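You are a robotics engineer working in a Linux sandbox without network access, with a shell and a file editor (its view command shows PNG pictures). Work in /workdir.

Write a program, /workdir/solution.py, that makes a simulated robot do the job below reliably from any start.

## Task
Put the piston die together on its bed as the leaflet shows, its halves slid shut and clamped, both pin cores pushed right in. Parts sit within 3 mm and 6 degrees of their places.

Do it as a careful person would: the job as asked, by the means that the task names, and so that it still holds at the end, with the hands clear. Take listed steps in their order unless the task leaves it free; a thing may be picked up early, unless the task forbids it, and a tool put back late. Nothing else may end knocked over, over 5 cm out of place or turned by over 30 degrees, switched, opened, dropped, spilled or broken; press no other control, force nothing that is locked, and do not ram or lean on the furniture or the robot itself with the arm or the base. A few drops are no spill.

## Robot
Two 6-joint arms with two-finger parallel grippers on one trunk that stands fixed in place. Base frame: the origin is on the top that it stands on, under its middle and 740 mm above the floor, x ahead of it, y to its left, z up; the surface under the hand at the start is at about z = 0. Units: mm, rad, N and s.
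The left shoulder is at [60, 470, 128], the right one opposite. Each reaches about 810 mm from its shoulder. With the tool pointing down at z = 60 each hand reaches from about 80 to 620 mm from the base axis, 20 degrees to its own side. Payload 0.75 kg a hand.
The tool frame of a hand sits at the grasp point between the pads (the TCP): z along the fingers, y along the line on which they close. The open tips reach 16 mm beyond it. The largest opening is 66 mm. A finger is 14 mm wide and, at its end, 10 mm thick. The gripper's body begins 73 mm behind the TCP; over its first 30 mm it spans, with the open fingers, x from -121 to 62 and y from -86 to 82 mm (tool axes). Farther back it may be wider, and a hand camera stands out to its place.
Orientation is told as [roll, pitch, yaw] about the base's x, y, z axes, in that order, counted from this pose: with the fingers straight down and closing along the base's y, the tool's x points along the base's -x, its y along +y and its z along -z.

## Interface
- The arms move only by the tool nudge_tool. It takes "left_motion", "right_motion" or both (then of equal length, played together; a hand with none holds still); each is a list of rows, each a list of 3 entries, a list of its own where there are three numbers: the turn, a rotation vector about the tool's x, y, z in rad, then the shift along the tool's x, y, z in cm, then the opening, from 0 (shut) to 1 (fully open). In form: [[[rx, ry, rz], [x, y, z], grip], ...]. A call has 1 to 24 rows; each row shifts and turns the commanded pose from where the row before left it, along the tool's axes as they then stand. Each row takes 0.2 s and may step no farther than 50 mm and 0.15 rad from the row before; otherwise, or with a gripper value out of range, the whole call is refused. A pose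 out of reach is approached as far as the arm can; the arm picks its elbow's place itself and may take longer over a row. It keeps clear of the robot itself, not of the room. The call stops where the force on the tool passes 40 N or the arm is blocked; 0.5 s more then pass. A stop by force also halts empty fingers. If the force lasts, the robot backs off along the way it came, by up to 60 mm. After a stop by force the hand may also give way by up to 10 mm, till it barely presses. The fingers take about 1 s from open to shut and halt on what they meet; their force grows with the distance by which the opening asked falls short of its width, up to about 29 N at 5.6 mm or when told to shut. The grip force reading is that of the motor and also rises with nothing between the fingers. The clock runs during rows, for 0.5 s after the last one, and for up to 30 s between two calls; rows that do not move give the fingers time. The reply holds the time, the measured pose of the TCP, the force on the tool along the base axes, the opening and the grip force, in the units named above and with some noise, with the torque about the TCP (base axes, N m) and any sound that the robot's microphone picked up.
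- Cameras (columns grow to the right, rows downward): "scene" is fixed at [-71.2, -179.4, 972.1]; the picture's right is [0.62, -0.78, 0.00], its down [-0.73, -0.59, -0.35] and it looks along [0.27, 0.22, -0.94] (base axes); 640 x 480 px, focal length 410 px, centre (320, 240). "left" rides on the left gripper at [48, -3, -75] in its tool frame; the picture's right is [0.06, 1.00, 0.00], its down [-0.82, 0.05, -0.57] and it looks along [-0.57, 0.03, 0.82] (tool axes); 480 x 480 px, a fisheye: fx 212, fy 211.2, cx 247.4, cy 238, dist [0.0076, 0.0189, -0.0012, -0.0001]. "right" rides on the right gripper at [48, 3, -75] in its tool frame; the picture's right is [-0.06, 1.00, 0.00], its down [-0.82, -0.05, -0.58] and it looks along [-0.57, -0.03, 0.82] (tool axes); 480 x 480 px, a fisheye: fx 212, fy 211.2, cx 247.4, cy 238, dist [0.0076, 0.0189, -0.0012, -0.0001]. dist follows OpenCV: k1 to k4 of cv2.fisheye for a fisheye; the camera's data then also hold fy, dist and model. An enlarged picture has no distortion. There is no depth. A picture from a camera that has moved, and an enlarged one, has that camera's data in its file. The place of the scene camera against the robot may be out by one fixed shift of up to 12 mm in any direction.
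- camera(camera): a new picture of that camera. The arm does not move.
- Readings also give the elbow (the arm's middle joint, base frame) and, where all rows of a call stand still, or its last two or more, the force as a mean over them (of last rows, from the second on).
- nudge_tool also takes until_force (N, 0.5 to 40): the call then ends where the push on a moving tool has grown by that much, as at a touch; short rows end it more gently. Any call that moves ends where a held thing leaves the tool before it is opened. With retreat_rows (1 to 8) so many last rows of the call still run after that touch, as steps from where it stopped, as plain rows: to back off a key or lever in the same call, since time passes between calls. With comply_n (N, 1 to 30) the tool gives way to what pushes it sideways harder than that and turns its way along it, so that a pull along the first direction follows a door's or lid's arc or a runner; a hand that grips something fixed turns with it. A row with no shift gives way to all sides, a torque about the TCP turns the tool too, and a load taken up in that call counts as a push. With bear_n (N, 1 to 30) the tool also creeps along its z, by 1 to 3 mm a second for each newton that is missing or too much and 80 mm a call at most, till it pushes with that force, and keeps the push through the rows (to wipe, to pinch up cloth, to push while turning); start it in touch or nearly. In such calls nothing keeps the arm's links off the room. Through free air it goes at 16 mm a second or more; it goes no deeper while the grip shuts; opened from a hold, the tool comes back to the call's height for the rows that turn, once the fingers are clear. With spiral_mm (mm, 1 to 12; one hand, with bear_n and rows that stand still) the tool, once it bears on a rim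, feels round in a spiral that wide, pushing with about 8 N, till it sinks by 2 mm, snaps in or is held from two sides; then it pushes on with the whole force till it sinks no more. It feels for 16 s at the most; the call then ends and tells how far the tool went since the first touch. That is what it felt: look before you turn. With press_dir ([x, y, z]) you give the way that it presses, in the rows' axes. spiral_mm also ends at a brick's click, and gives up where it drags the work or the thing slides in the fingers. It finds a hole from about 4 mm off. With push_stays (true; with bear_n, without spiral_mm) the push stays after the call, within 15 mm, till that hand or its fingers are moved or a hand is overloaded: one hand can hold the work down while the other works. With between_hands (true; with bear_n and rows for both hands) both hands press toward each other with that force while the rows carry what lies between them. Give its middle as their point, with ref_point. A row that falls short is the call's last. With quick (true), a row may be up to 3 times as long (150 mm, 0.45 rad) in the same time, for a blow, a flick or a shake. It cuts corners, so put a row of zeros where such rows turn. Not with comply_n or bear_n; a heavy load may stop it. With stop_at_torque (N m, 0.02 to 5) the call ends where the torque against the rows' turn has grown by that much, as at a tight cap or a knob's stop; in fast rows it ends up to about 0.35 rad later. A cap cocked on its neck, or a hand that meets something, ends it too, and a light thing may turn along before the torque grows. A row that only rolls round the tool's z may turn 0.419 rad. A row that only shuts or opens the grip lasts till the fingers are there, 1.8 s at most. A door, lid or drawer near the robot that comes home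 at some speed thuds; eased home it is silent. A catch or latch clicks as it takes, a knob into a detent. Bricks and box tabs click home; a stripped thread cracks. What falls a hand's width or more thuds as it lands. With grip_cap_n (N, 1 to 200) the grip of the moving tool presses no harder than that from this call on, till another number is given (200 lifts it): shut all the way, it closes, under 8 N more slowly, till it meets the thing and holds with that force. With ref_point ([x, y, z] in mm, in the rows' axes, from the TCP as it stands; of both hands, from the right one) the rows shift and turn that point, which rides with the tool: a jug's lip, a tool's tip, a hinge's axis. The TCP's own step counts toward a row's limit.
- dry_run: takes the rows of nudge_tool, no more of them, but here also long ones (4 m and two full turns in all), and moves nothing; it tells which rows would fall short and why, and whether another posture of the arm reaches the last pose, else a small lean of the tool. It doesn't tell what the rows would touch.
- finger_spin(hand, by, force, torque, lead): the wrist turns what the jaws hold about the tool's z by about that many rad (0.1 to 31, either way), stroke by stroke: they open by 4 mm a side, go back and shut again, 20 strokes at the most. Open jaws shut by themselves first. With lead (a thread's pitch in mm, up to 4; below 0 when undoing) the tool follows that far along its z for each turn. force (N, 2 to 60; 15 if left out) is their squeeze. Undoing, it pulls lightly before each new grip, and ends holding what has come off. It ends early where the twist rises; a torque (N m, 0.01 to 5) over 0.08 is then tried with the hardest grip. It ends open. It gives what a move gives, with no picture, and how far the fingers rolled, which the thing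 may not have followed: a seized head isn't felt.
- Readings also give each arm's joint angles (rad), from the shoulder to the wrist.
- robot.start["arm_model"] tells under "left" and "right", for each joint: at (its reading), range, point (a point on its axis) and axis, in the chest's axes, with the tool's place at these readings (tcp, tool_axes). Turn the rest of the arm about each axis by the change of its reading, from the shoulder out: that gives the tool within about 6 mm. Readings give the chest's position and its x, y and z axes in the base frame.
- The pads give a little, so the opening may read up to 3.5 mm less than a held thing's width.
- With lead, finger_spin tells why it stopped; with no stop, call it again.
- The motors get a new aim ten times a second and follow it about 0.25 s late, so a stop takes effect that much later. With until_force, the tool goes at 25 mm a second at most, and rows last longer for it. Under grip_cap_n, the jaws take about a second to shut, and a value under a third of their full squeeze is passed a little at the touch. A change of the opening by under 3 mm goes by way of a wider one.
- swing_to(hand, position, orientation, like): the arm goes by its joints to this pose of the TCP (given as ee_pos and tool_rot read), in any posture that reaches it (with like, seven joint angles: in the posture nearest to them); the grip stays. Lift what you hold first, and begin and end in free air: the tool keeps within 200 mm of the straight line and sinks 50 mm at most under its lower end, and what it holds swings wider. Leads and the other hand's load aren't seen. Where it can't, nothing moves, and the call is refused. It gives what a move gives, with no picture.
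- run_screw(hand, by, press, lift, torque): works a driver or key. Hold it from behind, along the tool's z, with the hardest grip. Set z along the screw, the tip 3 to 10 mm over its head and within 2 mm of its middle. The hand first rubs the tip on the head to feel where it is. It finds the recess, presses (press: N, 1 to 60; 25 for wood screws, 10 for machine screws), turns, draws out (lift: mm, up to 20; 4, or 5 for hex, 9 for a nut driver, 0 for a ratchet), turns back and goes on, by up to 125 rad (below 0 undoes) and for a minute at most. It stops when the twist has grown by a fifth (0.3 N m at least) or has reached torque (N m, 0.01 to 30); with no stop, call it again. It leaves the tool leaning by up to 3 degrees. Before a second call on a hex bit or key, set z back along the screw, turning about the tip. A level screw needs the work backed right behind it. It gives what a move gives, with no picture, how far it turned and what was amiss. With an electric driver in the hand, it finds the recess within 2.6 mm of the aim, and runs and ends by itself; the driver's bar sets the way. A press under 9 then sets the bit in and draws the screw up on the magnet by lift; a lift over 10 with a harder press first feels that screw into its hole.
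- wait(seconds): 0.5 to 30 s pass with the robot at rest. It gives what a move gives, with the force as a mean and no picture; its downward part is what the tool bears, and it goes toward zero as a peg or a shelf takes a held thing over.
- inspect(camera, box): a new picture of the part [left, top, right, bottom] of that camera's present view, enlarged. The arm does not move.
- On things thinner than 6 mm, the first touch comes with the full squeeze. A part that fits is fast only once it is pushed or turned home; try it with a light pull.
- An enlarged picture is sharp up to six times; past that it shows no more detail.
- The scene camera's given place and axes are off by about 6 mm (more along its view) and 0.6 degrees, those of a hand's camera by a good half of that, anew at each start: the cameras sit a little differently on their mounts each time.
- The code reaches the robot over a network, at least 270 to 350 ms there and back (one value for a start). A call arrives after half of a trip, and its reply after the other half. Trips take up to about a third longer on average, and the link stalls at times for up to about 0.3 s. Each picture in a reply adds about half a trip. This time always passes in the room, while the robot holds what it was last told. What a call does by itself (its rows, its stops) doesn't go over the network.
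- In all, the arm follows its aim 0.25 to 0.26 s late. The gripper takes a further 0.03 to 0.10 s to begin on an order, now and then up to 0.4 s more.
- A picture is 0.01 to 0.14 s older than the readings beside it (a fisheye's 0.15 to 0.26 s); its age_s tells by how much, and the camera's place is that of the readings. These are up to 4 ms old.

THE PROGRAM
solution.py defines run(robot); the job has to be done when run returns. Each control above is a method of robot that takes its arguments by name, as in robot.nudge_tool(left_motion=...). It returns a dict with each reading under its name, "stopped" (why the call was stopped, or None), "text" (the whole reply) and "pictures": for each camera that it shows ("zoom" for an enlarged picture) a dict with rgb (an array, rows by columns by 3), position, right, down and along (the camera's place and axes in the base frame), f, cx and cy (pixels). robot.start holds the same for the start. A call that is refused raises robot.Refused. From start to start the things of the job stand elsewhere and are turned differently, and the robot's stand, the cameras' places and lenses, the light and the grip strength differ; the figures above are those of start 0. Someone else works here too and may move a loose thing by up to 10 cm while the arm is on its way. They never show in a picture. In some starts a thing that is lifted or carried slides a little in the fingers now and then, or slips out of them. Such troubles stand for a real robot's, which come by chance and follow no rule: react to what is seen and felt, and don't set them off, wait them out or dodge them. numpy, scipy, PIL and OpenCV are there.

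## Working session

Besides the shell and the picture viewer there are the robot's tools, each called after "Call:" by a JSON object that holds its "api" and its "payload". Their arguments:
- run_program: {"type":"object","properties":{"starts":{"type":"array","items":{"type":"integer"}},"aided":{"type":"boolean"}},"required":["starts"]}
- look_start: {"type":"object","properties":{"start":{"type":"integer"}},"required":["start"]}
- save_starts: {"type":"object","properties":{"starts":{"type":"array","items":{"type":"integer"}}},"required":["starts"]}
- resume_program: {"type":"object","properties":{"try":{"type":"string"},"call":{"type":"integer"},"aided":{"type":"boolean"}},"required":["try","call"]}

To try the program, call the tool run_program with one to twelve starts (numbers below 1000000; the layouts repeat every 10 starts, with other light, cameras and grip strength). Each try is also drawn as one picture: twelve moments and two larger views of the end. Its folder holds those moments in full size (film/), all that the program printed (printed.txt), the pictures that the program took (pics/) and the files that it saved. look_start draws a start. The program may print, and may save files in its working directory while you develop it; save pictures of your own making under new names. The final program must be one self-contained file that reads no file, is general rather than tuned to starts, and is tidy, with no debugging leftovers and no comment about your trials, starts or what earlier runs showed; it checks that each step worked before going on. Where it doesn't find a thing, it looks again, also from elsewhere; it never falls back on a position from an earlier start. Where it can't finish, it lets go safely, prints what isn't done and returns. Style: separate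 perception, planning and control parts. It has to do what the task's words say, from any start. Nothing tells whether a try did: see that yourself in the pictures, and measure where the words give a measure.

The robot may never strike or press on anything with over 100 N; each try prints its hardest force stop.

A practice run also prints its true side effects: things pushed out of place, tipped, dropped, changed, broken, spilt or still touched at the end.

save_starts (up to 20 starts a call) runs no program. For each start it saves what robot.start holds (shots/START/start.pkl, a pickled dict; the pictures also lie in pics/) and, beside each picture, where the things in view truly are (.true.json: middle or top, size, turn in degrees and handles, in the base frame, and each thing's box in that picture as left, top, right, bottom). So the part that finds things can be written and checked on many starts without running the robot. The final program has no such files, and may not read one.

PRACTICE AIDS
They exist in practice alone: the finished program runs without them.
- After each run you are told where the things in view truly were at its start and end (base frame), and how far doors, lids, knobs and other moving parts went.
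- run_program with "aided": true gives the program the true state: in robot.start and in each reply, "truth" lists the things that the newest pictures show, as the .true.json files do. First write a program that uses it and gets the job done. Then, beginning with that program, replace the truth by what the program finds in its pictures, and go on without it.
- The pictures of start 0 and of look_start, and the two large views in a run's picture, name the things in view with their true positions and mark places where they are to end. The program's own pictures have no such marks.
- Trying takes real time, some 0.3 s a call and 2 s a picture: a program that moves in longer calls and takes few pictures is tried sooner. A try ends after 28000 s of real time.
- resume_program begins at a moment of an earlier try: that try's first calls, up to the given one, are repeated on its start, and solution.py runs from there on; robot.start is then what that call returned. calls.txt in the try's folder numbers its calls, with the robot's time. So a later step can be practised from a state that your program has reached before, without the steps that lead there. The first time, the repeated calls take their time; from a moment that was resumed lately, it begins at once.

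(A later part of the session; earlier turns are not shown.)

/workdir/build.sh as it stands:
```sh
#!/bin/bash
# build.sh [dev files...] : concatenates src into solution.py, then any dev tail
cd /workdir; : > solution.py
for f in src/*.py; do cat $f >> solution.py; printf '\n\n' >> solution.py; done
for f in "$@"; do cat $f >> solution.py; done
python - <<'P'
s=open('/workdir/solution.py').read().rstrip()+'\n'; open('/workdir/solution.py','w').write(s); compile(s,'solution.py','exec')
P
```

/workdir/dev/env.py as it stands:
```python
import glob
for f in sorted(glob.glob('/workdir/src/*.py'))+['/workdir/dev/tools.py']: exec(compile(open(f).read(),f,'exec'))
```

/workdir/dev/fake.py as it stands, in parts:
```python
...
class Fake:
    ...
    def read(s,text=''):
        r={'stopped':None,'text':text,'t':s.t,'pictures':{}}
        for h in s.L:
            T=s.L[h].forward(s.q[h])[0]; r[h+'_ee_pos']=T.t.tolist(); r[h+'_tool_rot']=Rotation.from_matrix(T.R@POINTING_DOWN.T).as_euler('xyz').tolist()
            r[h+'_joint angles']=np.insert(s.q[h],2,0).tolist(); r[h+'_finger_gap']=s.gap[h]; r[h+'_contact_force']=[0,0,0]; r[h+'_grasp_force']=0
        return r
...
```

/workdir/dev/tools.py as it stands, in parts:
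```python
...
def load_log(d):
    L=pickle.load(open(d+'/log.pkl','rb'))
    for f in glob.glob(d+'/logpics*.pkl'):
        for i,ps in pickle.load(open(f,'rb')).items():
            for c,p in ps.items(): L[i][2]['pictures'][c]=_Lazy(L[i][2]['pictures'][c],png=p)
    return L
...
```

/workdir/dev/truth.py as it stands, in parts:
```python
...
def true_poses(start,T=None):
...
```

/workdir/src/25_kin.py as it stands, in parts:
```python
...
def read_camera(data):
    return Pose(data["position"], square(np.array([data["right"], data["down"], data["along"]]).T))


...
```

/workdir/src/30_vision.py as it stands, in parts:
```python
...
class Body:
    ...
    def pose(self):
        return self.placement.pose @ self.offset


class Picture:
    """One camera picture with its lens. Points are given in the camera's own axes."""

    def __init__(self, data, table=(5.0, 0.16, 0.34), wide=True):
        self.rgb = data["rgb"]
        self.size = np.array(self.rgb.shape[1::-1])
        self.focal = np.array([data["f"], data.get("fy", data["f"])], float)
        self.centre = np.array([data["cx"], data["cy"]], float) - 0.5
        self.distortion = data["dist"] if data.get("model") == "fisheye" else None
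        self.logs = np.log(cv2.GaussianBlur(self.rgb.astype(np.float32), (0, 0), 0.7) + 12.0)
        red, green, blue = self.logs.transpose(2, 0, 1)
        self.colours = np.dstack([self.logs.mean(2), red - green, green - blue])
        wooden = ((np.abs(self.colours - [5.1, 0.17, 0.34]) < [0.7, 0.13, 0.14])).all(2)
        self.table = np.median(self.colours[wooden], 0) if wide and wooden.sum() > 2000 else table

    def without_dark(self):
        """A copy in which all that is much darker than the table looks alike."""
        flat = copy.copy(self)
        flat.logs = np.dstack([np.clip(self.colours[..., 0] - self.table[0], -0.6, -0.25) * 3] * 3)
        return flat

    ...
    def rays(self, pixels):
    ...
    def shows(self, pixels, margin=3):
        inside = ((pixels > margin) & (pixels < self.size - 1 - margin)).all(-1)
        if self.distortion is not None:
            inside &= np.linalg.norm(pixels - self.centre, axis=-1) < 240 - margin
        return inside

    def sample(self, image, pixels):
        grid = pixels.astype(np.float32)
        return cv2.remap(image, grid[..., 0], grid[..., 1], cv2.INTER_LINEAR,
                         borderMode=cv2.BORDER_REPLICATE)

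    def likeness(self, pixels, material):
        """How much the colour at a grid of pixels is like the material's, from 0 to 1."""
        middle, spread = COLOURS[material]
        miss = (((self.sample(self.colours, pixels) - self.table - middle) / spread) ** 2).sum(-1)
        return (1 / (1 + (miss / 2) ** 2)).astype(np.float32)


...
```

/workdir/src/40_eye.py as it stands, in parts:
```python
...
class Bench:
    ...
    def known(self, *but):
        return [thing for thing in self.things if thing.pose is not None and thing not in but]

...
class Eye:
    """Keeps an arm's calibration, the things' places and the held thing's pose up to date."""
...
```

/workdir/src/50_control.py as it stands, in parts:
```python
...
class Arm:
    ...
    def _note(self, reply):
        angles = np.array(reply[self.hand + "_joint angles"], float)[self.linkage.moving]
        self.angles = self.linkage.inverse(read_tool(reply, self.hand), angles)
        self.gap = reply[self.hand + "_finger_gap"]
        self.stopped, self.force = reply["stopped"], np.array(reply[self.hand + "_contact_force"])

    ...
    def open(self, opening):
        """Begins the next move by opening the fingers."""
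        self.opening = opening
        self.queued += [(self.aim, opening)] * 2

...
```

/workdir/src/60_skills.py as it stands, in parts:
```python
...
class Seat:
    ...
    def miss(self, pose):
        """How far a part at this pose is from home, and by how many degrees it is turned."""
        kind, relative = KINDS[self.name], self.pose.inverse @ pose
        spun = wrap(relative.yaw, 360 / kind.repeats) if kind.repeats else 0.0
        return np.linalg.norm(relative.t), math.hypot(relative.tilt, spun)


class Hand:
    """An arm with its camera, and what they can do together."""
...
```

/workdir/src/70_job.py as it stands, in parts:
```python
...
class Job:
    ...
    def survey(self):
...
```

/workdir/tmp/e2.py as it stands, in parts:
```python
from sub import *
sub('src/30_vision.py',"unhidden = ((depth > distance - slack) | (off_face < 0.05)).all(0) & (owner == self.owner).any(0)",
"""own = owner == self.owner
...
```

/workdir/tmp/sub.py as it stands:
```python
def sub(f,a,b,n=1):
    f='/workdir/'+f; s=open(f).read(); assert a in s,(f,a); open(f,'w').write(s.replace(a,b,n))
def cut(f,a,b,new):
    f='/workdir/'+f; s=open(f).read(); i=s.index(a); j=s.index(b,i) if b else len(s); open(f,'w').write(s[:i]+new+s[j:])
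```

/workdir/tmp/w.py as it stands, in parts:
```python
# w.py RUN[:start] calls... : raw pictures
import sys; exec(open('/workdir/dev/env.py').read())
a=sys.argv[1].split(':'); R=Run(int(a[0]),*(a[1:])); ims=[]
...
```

View /workdir/tmp/m.png

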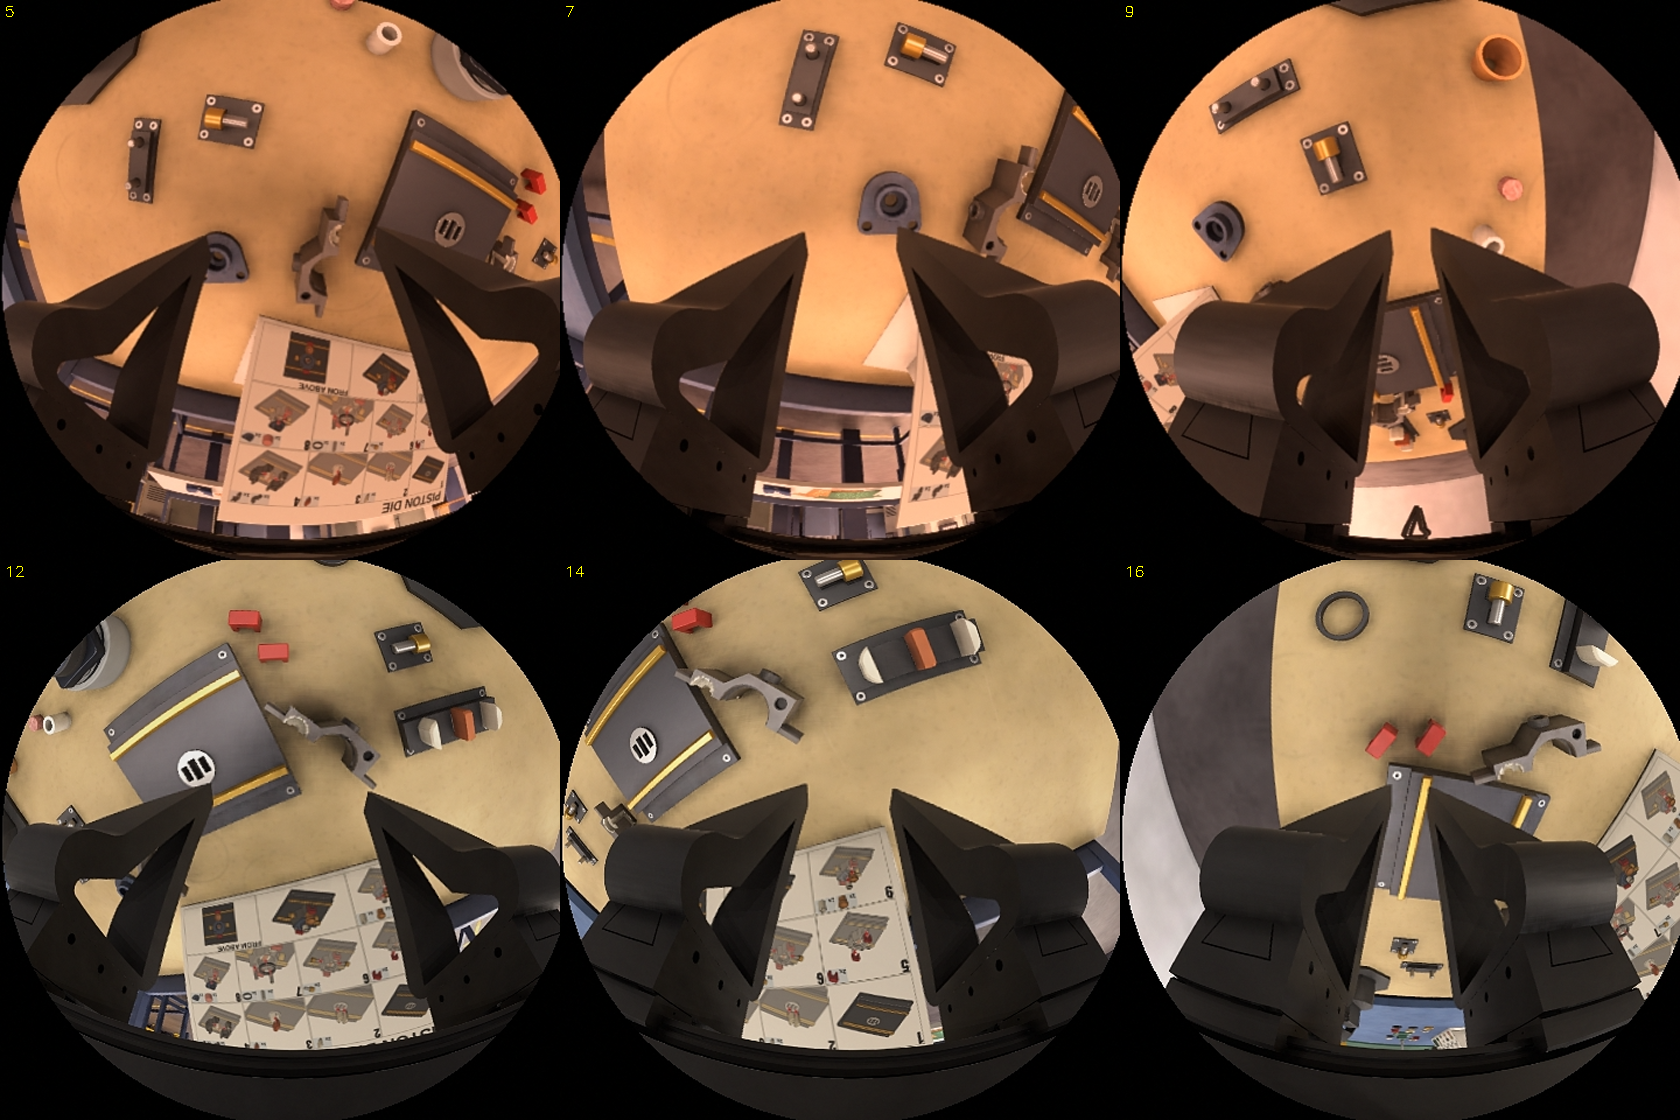

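Call:
{"api": "save_starts", "payload": {"starts": [100,101,102,103,104,105,106,107,108,109,110,111,112,113,114,115,116,117,118,119]}}

```text
shots/100: start.pkl, pics/000_scene.true.json, pics/000_right.true.json, pics/000_left.true.json
shots/101: start.pkl, pics/000_scene.true.json, pics/000_right.true.json, pics/000_left.true.json
shots/102: start.pkl, pics/000_scene.true.json, pics/000_right.true.json, pics/000_left.true.json
shots/103: start.pkl, pics/000_scene.true.json, pics/000_right.true.json, pics/000_left.true.json
shots/104: start.pkl, pics/000_scene.true.json, pics/000_right.true.json, pics/000_left.true.json
shots/105: start.pkl, pics/000_scene.true.json, pics/000_right.true.json, pics/000_left.true.json
shots/106: start.pkl, pics/000_scene.true.json, pics/000_right.true.json, pics/000_left.true.json
shots/107: start.pkl, pics/000_scene.true.json, pics/000_right.true.json, pics/000_left.true.json
shots/108: start.pkl, pics/000_scene.true.json, pics/000_right.true.json, pics/000_left.true.json
shots/109: start.pkl, pics/000_scene.true.json, pics/000_right.true.json, pics/000_left.true.json
shots/110: start.pkl, pics/000_scene.true.json, pics/000_right.true.json, pics/000_left.true.json
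shots/111: start.pkl, pics/000_scene.true.json, pics/000_right.true.json, pics/000_left.true.json
shots/112: start.pkl, pics/000_scene.true.json, pics/000_right.true.json, pics/000_left.true.json
shots/113: start.pkl, pics/000_scene.true.json, pics/000_right.true.json, pics/000_left.true.json
shots/114: start.pkl, pics/000_scene.true.json, pics/000_right.true.json, pics/000_left.true.json
shots/115: start.pkl, pics/000_scene.true.json, pics/000_right.true.json, pics/000_left.true.json
shots/116: start.pkl, pics/000_scene.true.json, pics/000_right.true.json, pics/000_left.true.json
shots/117: start.pkl, pics/000_scene.true.json, pics/000_right.true.json, pics/000_left.true.json
shots/118: start.pkl, pics/000_scene.true.json, pics/000_right.true.json, pics/000_left.true.json
shots/119: start.pkl, pics/000_scene.true.json, pics/000_right.true.json, pics/000_left.true.json
```

Call:
{"api": "save_starts", "payload": {"starts": [120,121,122,123,124,125,126,127,128,129,130,131,132,133,134,135,136,137,138,32]}}

```text
shots/120: start.pkl, pics/000_scene.true.json, pics/000_right.true.json, pics/000_left.true.json
shots/121: start.pkl, pics/000_scene.true.json, pics/000_right.true.json, pics/000_left.true.json
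shots/122: start.pkl, pics/000_scene.true.json, pics/000_right.true.json, pics/000_left.true.json
shots/123: start.pkl, pics/000_scene.true.json, pics/000_right.true.json, pics/000_left.true.json
shots/124: start.pkl, pics/000_scene.true.json, pics/000_right.true.json, pics/000_left.true.json
shots/125: start.pkl, pics/000_scene.true.json, pics/000_right.true.json, pics/000_left.true.json
shots/126: start.pkl, pics/000_scene.true.json, pics/000_right.true.json, pics/000_left.true.json
shots/127: start.pkl, pics/000_scene.true.json, pics/000_right.true.json, pics/000_left.true.json
shots/128: start.pkl, pics/000_scene.true.json, pics/000_right.true.json, pics/000_left.true.json
shots/129: start.pkl, pics/000_scene.true.json, pics/000_right.true.json, pics/000_left.true.json
shots/130: start.pkl, pics/000_scene.true.json, pics/000_right.true.json, pics/000_left.true.json
shots/131: start.pkl, pics/000_scene.true.json, pics/000_right.true.json, pics/000_left.true.json
shots/132: start.pkl, pics/000_scene.true.json, pics/000_right.true.json, pics/000_left.true.json
shots/133: start.pkl, pics/000_scene.true.json, pics/000_right.true.json, pics/000_left.true.json
shots/134: start.pkl, pics/000_scene.true.json, pics/000_right.true.json, pics/000_left.true.json
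shots/135: start.pkl, pics/000_scene.true.json, pics/000_right.true.json, pics/000_left.true.json
shots/136: start.pkl, pics/000_scene.true.json, pics/000_right.true.json, pics/000_left.true.json
shots/137: start.pkl, pics/000_scene.true.json, pics/000_right.true.json, pics/000_left.true.json
shots/138: start.pkl, pics/000_scene.true.json, pics/000_right.true.json, pics/000_left.true.json
shots/32: start.pkl, pics/000_scene.true.json, pics/000_right.true.json, pics/000_left.true.json
```

```bash
cd /workdir; export OMP_NUM_THREADS=1; cat > tmp/cast1.py <<'E'
exec(open('/workdir/dev/env.py').read())
import os
ims=[]
for s in sorted(map(int,os.listdir('shots'))):
    S=pickle.load(open(f'shots/{s}/start.pkl','rb'))
    for h in ('left','right'):
        d=S['pictures'][h]; p=Picture(d); cam=read_camera(d)
        u=np.stack(np.meshgrid(np.arange(0,480,4),np.arange(0,215,4)),-1).reshape(-1,2); r=p.rays(u)@cam.R.T; P=cam.t-r*cam.t[2]/np.minimum(r[:,2:],-1e-3)
        ok=p.shows(u,20)&(P[:,0]>-20)&(P[:,0]<380)&(abs(P[:,1])<520); c=p.colours[u[ok,1],u[ok,0]]; c=c[c[:,0]>np.percentile(c[:,0],55)]
        m=np.median(c,0); print(s,h[0],m,np.array(p.table)-m, 'sat%.2f'%(d['rgb'].max(2)>253).mean())
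        if s>=100 or s==32:
            im=cv2.resize(d['rgb'][:300],(192,120),interpolation=cv2.INTER_AREA); cv2.putText(im,f'{s}{h[0]}',(2,12),0,.4,(255,255,0),1); ims.append(im)
cv2.imwrite('tmp/m.png',np.vstack([np.hstack(ims[i:i+10]) for i in range(0,80,10)])[...,::-1])
E
python tmp/cast1.py > tmp/cast1.txt; python - <<'E'
import re,numpy as np
A=np.array([[float(x) for x in re.findall(r'-?\d+\.\d*',l)] for l in open('/workdir/tmp/cast1.txt')])
print(np.percentile(A,[0,5,50,95,100],axis=0).round(2))
L=open('/workdir/tmp/cast1.txt').read().split('\n')
for i in np.argsort(-np.abs(A[:,4:6]).max(1))[:14]: print(L[i])
E
```

```text
[[ 4.63  0.05  0.2  -0.08 -0.11 -0.21  0.  ]
 [ 4.82  0.1   0.24 -0.05  0.   -0.01  0.  ]
 [ 5.06  0.14  0.31 -0.02  0.    0.    0.  ]
 [ 5.29  0.2   0.36  0.02  0.    0.01  0.02]
 [ 5.32  0.39  0.43  0.11  0.    0.01  0.06]]
32 r [5.04 0.39 0.43] [ 0.11 -0.11 -0.21] sat0.01
1 l [5.21 0.22 0.35] [-0.06  0.    0.01] sat0.01
7 l [5.18 0.12 0.24] [-0.05  0.    0.01] sat0.00
2 r [5.14 0.14 0.29] [-0.03  0.    0.01] sat0.00
11 l [5.11 0.14 0.31] [-0.06  0.    0.01] sat0.00
19 l [5.24 0.14 0.3 ] [-0.05  0.    0.01] sat0.01
17 r [4.9  0.13 0.31] [ 0.02 -0.   -0.01] sat0.00
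9 r [5.07 0.09 0.2 ] [-0.03  0.    0.01] sat0.00
18 l [5.28 0.11 0.29] [-0.05  0.    0.01] sat0.01
109 l [5.06 0.11 0.29] [-0.02  0.    0.01] sat0.00
106 l [4.94 0.2  0.38] [-0.05  0.   -0.01] sat0.00
120 r [5.23 0.12 0.21] [-0.02  0.    0.01] sat0.00
116 r [5.18 0.16 0.27] [-0.05  0.    0.01] sat0.00
116 l [4.97 0.14 0.28] [-0.04  0.    0.01] sat0.00
```

View /workdir/tmp/m.png

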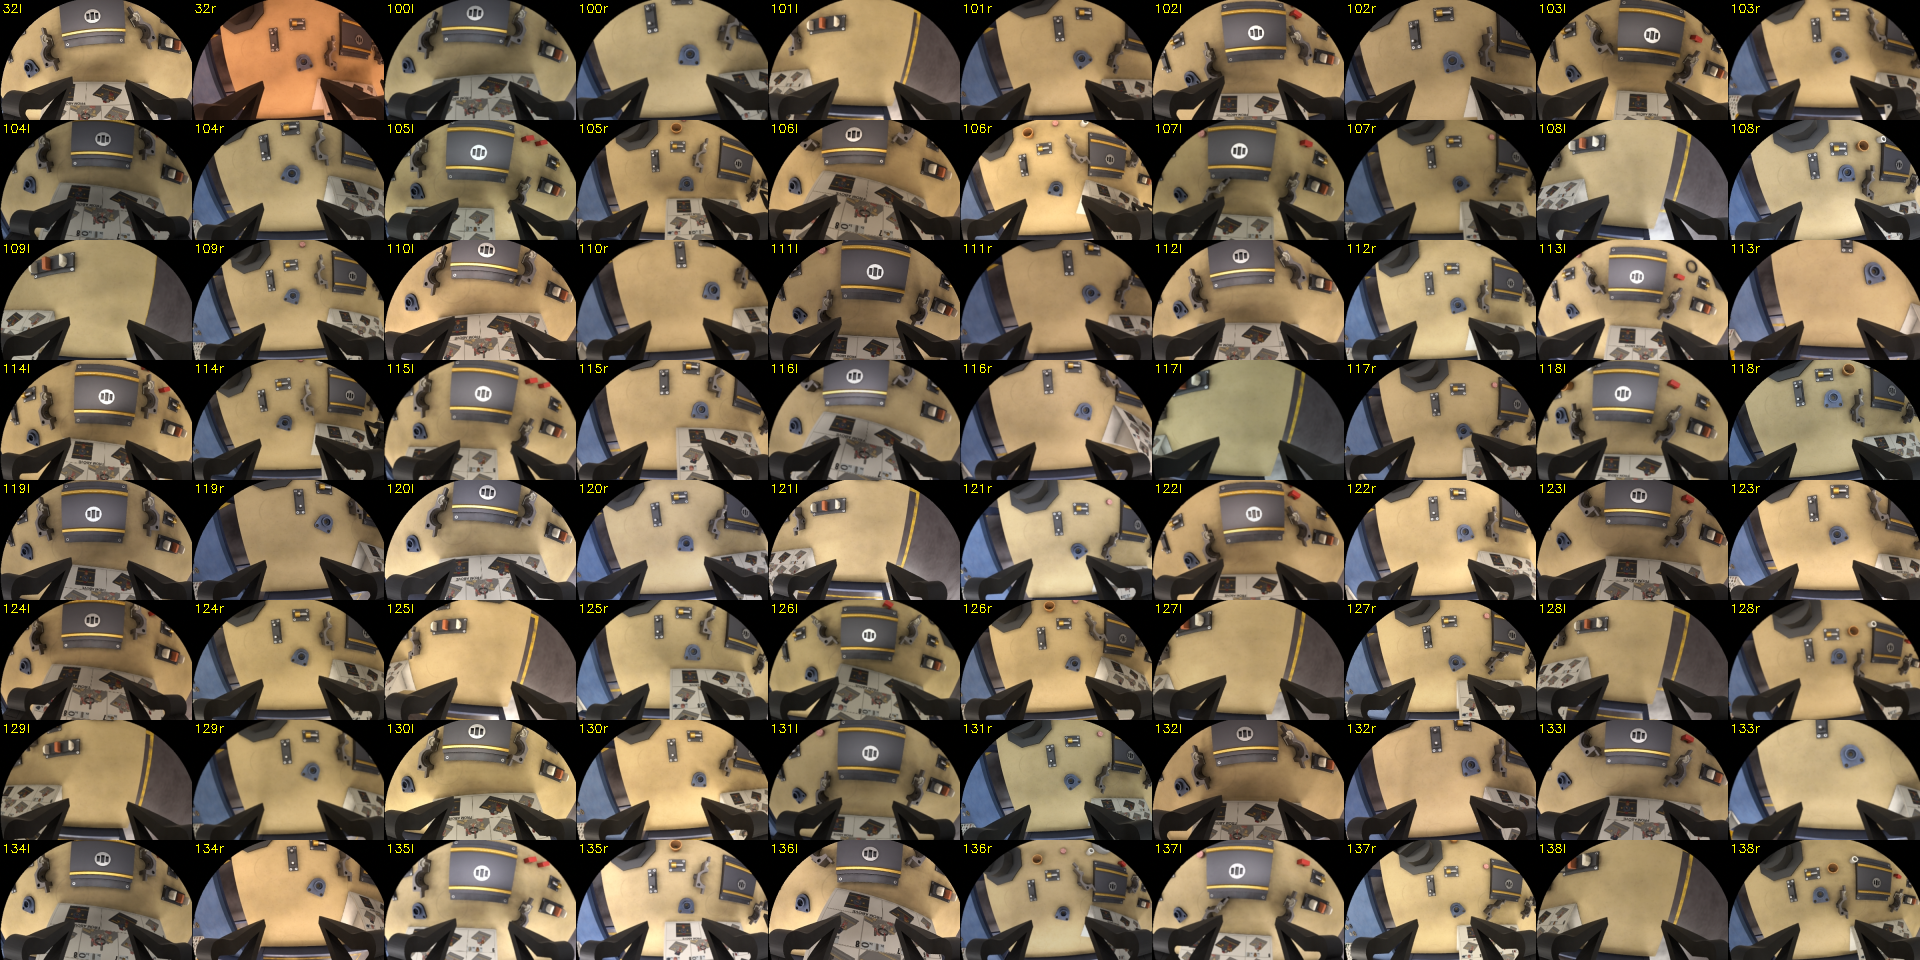

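```bash
cd /workdir/tmp; cat > e8.py <<'E'
from sub import *
sub('src/30_vision.py','table=(5.0, 0.16, 0.34), wide=True','table=None, wide=True')
cut('src/30_vision.py','        wooden = ((np','\n    def without_dark','''        self.table = self._table_colour(table) if wide else table

    def _table_colour(self, before):
        """The table's colour in this camera: at first, that of the brighter half of what lies ahead."""
        if before is None:
            ahead = self.colours[40:200, 110:370].reshape(-1, 3)
            before = np.median(ahead[ahead[:, 0] > np.median(ahead[:, 0])], 0)
        wooden = (np.abs(self.colours - before) < [0.7, 0.12, 0.13]).all(2)
        return np.median(self.colours[wooden], 0) if wooden.sum() > 2000 else before
''')
E
python e8.py; cd ..; cat > dev/resurvey.py <<'E'
"""resurvey.py RUN[:start]...: replays the survey's perception on logged pictures."""
exec(open('/workdir/dev/env.py').read()); exec(open('/workdir/dev/truth.py').read())
import time
class Rp:
    class Refused(Exception): pass
    def __init__(s,L): s.L=L; s.start=L[0][2]; s.i={'left':0,'right':0}
    def swing_to(s,**k): return s.start
    def nxt(s,h): return next(i for i in range(s.i[h]+1,len(s.L)) if s.L[i][0]=='camera' and s.L[i][1]['camera']==h)
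    def camera(s,camera): s.i[camera]=s.nxt(camera); return s.L[s.i[camera]][2]
def travel(self,pose,opening=None):
    r=self.arm.robot; i=r.nxt(self.arm.hand)
    while r.L[i][0]!='nudge_tool': i-=1
    self.arm._note(r.L[i][2]); self.calibration.travel(300)
Hand.travel=travel; Hand.park=lambda s:None
_l=Eye.look
def look(s,f=None):
    v=_l(s,f)
    if v is None: print(' look failed',s.arm.hand,s.robot.i)
    return v
Eye.look=look
for a in sys.argv[1:]:
    a=a.split(':'); d=glob.glob(f"/workdir/runs/{int(a[0]):03d}_start{(a+['*'])[1]}")[0]; t0=time.time()
    job=Job(Rp(load_log(d))); job.survey(); T=true_poses(int(d.split('start')[1])); M=T[0][1]@job.bench.bed.pose.inverse; worst=(0,'')
    for t in job.bench.known():
        p=M@t.pose; e=min(np.linalg.norm(p(t.kind.mesh.centre)-q(t.kind.mesh.centre)) for n,q in T if n==t.name); worst=max(worst,(round(e,1),t.name))
    print(d[-14:],'missing',[t.name for t in job.bench.things if t.pose is None],'worst',worst,'bed',job.bench.bed.pose.t,round(job.bench.bed.pose.yaw,1),'leaf',job.bench.leaflet and (job.bench.leaflet.t,job.bench.leaflet.yaw),f'{time.time()-t0:.0f}s',flush=True)
E
export OMP_NUM_THREADS=1; python dev/resurvey.py 26 25; python - <<'E'
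exec(open('/workdir/dev/env.py').read())
import os,re
L=open('tmp/cast1.txt').read().split('\n'); w=[]
for l in L[:-1]:
    s,h=l.split()[:2]; m=np.array([float(x) for x in re.findall(r'-?\d+\.\d*',l)][:3]); S=pickle.load(open(f'shots/{s}/start.pkl','rb'))
    w.append(Picture(S['pictures'][{'l':'left','r':'right'}[h]]).table-m)
print(np.abs(w).max(0))
E
```

```text
ns/026_start32 missing ['foam filter'] worst (np.float64(2.8), 'wedge core') bed [200.91  58.83   0.  ] 0.8 leaf (array([432.,  68.,   0.]), -5.0) 39s
uns/025_start9 missing [] worst (np.float64(1.9), 'wedge core') bed [208.33  -1.19  -0.  ] 2.1 leaf (array([408., 112.,   0.]), -5.0) 30s
[0.08 0.01 0.01]
```

```bash
cd /workdir; export OMP_NUM_THREADS=1; cat > tmp/col2.py <<'E'
exec(open('/workdir/dev/env.py').read())
L=load_log('runs/026_start32'); p0=Picture(L[0][2]['pictures']['right']); p=Picture(L[9][2]['pictures']['right'],p0.table); print(p0.table,p.table)
k=480/560
for n,(x,y) in dict(foam=(1511-1120,187),sleeve=(1490-1120,236),cup=(1480-1120,62),crown=(1205-1120,235),rack=(1320-1120,180),table=(1450-1120,160),table2=(1250-1120,160)).items():
    x,y=int(x*k),int(y*k); print(n,p.rgb[y-2:y+3,x-2:x+3].mean((0,1)),p.colours[y-2:y+3,x-2:x+3].mean((0,1))-p.table)
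E
python tmp/col2.py
```

```text
[5.02 0.39 0.43] [5.06 0.4  0.44]
foam [253.92 151.6  120.28] [ 0.13  0.09 -0.23]
sleeve [229.72 170.88 134.92] [ 0.16 -0.11 -0.22]
cup [222.28 121.2   59.76] [-0.21  0.17  0.18]
crown [116.36  89.84  89.12] [-0.39 -0.16 -0.43]
rack [94.12 66.2  54.72] [-0.65 -0.09 -0.28]
table [218.28 142.2   84.8 ] [-0.05  0.    0.02]
table2 [253.16 168.84 106.04] [ 0.12 -0.01 -0.02]
```

```bash
cd /workdir/tmp; cat > e9.py <<'E'
from sub import *
sub('src/30_vision.py','''        miss = (((self.sample(self.colours, pixels) - self.table - middle) / spread) ** 2).sum(-1)
        return (1 / (1 + (miss / 2) ** 2)).astype(np.float32)''','''        miss = self.sample(self.colours, pixels) - self.table - middle
        miss[..., 1] += np.clip(-miss[..., 1], 0, self.sample(self.clipped_red, pixels))
        return (1 / (1 + ((miss / spread) ** 2).sum(-1) ** 2 / 4)).astype(np.float32)''')
sub('src/30_vision.py','''        self.table = self._table_colour''','''        self.clipped_red = np.float32(0.1) * (red > math.log(258))
        self.table = self._table_colour''')
E
python e9.py; cd ..; export OMP_NUM_THREADS=1; python dev/resurvey.py 26; ./build.sh dev/log.py dev/trace.py
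```

```text
ns/026_start32 missing [] worst (np.float64(2.8), 'wedge core') bed [200.91  58.83   0.  ] 0.8 leaf (array([432.,  64.,   0.]), -5.0) 31s
```

Call:
{"api": "run_program", "payload": {"starts": [32]}}

```text
start 32: the program ran to its end; ended at 1139 s after 423 calls; force stops 0; side effects: none; picture: runs/029_start32/film.png
truly, at the start (base frame, mm): side core middle [275.0, 421.0, 28.0], turned 90.0 degrees; side core middle [275.0, 319.0, 28.0], turned -90.0 degrees; wedge core middle [275.0, 370.0, 28.0], turned -90.0 degrees; left die half middle [237.0, 210.0, 24.0], turned -60.0 degrees; die clamp middle [85.0, 176.0, 17.0], turned -121.0 degrees; pin core middle [170.0, 336.0, 15.0], turned 0.0 degrees; dowel middle [206.0, -335.0, 19.0], turned -90.0 degrees; right die half middle [295.0, -109.0, 24.0], turned -82.0 degrees; die clamp middle [132.0, 187.0, 17.0], turned -113.0 degrees; pin core middle [170.0, -236.0, 15.0], turned 180.0 degrees; dowel middle [254.0, -335.0, 19.0], turned -90.0 degrees; ring insert middle [27.0, 300.0, 5.0], turned -85.0 degrees; crown die middle [336.0, -219.0, 12.0], turned -74.0 degrees; feeder sleeve middle [37.0, -109.0, 18.0], turned -129.0 degrees; foam filter middle [1.0, -161.0, 9.0], turned -112.0 degrees; pouring cup middle [0.0, -291.0, 20.0], turned -122.0 degrees
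truly, at the end (base frame, mm): side core middle [210.0, 62.0, 35.0], turned 90.0 degrees; side core middle [210.0, 38.0, 35.0], turned -90.0 degrees; wedge core middle [210.0, 50.0, 35.0], turned 90.0 degrees; left die half middle [197.0, 72.0, 46.0], turned -90.0 degrees; die clamp middle [134.0, 50.0, 67.0], turned 90.0 degrees; pin core middle [210.0, 91.0, 42.0], turned 172.0 degrees; dowel middle [239.0, 24.0, 75.0], turned 76.0 degrees; right die half middle [197.0, 28.0, 46.0], turned -90.0 degrees; die clamp middle [262.0, 49.0, 67.0], turned -90.0 degrees; pin core middle [210.0, 9.0, 42.0], turned 66.0 degrees; dowel middle [240.0, 76.0, 75.0], turned -134.0 degrees; ring insert middle [210.0, 50.0, 65.0], turned -99.0 degrees; crown die middle [215.0, 50.0, 82.0], turned -90.0 degrees; feeder sleeve middle [211.0, 50.0, 98.0], turned 120.0 degrees; foam filter middle [161.0, 50.0, 69.0], turned -126.0 degrees; pouring cup middle [161.0, 50.0, 90.0], turned -47.0 degrees
14 [-0.03 -0.39  0.  ] 0.25
  [327] feed 7.85 [0.52 0.3  0.  ] [-2.3 -7.6  2.3]
  [328] feed 0.78 [0.41 0.5  0.  ] [-0.4 -2.9  2.8]
  [329] feed 0.28 [0.53 0.41 0.  ] [-1.6 -1.2  1. ]
    judge [0.8  0.45]
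  [331] done [-0.15 -0.12  0.24] 0.41
== 12 foam filter at call 331 t=826 wall=765 cpu=222
  [332] grasp right 6.98 [-1.    0.01  0.  ] [-0.97  0.25  0.  ]
  [338] at grasp [ 0.79 -2.21  0.98]
  [339] at grasp [ 0.16 -1.66  1.25]
  [340] at grasp [-1.63 -0.28  1.62]
  [342] look failed
  [342] held True  [-0.2  -0.09 -0.16] [-0.83 -1.29  0.37] 23.2
  [348] line 6.81 [ 0.36  0.52 -0.  ] 1.27
  [349] feed 8.81 [-0.24  0.57 -0.  ] [0.4 2.1 2.4]
  [350] feed 3.38 [-0.33 -0.09 -0.  ] [1.4 6.3 2.6]
  [351] feed 1.48 [-0.29  0.1  -0.  ] [ 0.4  2.4 13.6]
  [352] feed 1.50 [-0.25  0.28 -0.  ] [ 1.   1.9 13.5]
  [353] fed 1.55 [0.05 0.88 0.  ]
    judge [0.95 0.72]
  [355] done [-0.58 -0.23  1.72] 0.79
== 13 crown die at call 355 t=906 wall=852 cpu=255
  [356] grasp right 5.26 [-0.53  0.85  0.  ] [-0.28  0.96  0.  ]
  [361] at grasp [ 0.81 -0.21 -1.76]
  [362] at grasp [ 0.77 -0.83  0.54]
  [364] look failed
  [370] line 5.94 [ 0.71 -0.24  0.  ] 0.50
  [371] feed 13.20 [ 0.86 -0.5   0.  ] [ 0.7  1.9 -2.7]
  [372] feed 3.66 [ 0.63 -0.4   0.  ] [ 0.9  2.3 -1.5]
  [373] feed 0.63 [ 0.46 -0.14  0.  ] [1.4 5.1 7.4]
    judge [0.74 0.8 ]
  [375] done [ 0.76 -0.67  0.65] 0.70
== 14 pouring cup at call 375 t=966 wall=916 cpu=280
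  [376] grasp right 4.21 [0.87 0.49 0.  ] [-0.27  0.96  0.  ]
  [384] at grasp [-0.5   0.23  0.3 ]
  [386] look failed
  [393] line 7.93 [-0.62  0.24  0.  ] 0.20
  [394] feed 9.91 [-0.12  0.57  0.  ] [1.4 7.2 1.8]
  [395] feed 4.68 [ 0.05 -0.1   0.  ] [1.4 6.6 1.5]
  [396] feed 0.65 [-0.31  0.73  0.  ] [-0.1  6.3  6. ]
    judge [0.85 0.73]
  [398] done [0.13 0.02 0.78] 0.28
== 15 feeder sleeve at call 398 t=1049 wall=989 cpu=306
  [399] grasp right 6.69 [-0.58  0.8   0.17] [0.95 0.28 0.16]
  [404] at grasp [-1.38 -0.06  0.99]
  [405] at grasp [-0.59 -0.73  1.6 ]
  [406] at grasp [-0.68 -0.79  1.67]
  [408] look failed
  [415] line 7.79 [-0.12  0.41 -0.  ] 1.03
  [416] feed 12.37 [-0.53 -0.17  0.  ] [0.8 6.7 1.4]
  [417] feed 9.35 [-0.64  0.25  0.  ] [1.2 4.7 1.7]
  [418] feed 0.10 [-0.19 -0.15  0.  ] [0.4 6.7 4.3]
  [419] feed -0.21 [-0.02  0.9  -0.  ] [-3.3 -9.8  3.8]
    judge [0.97 0.66]
  [421] done [-0.08 -0.18 -0.27] 0.20
end 1139.0 1091.3081691265106 {'swing_to': 0.9, 'nudge_tool': 476.4, 'camera': 53.5, 'dry_run': 60.6, 'inspect': 137.5}
```

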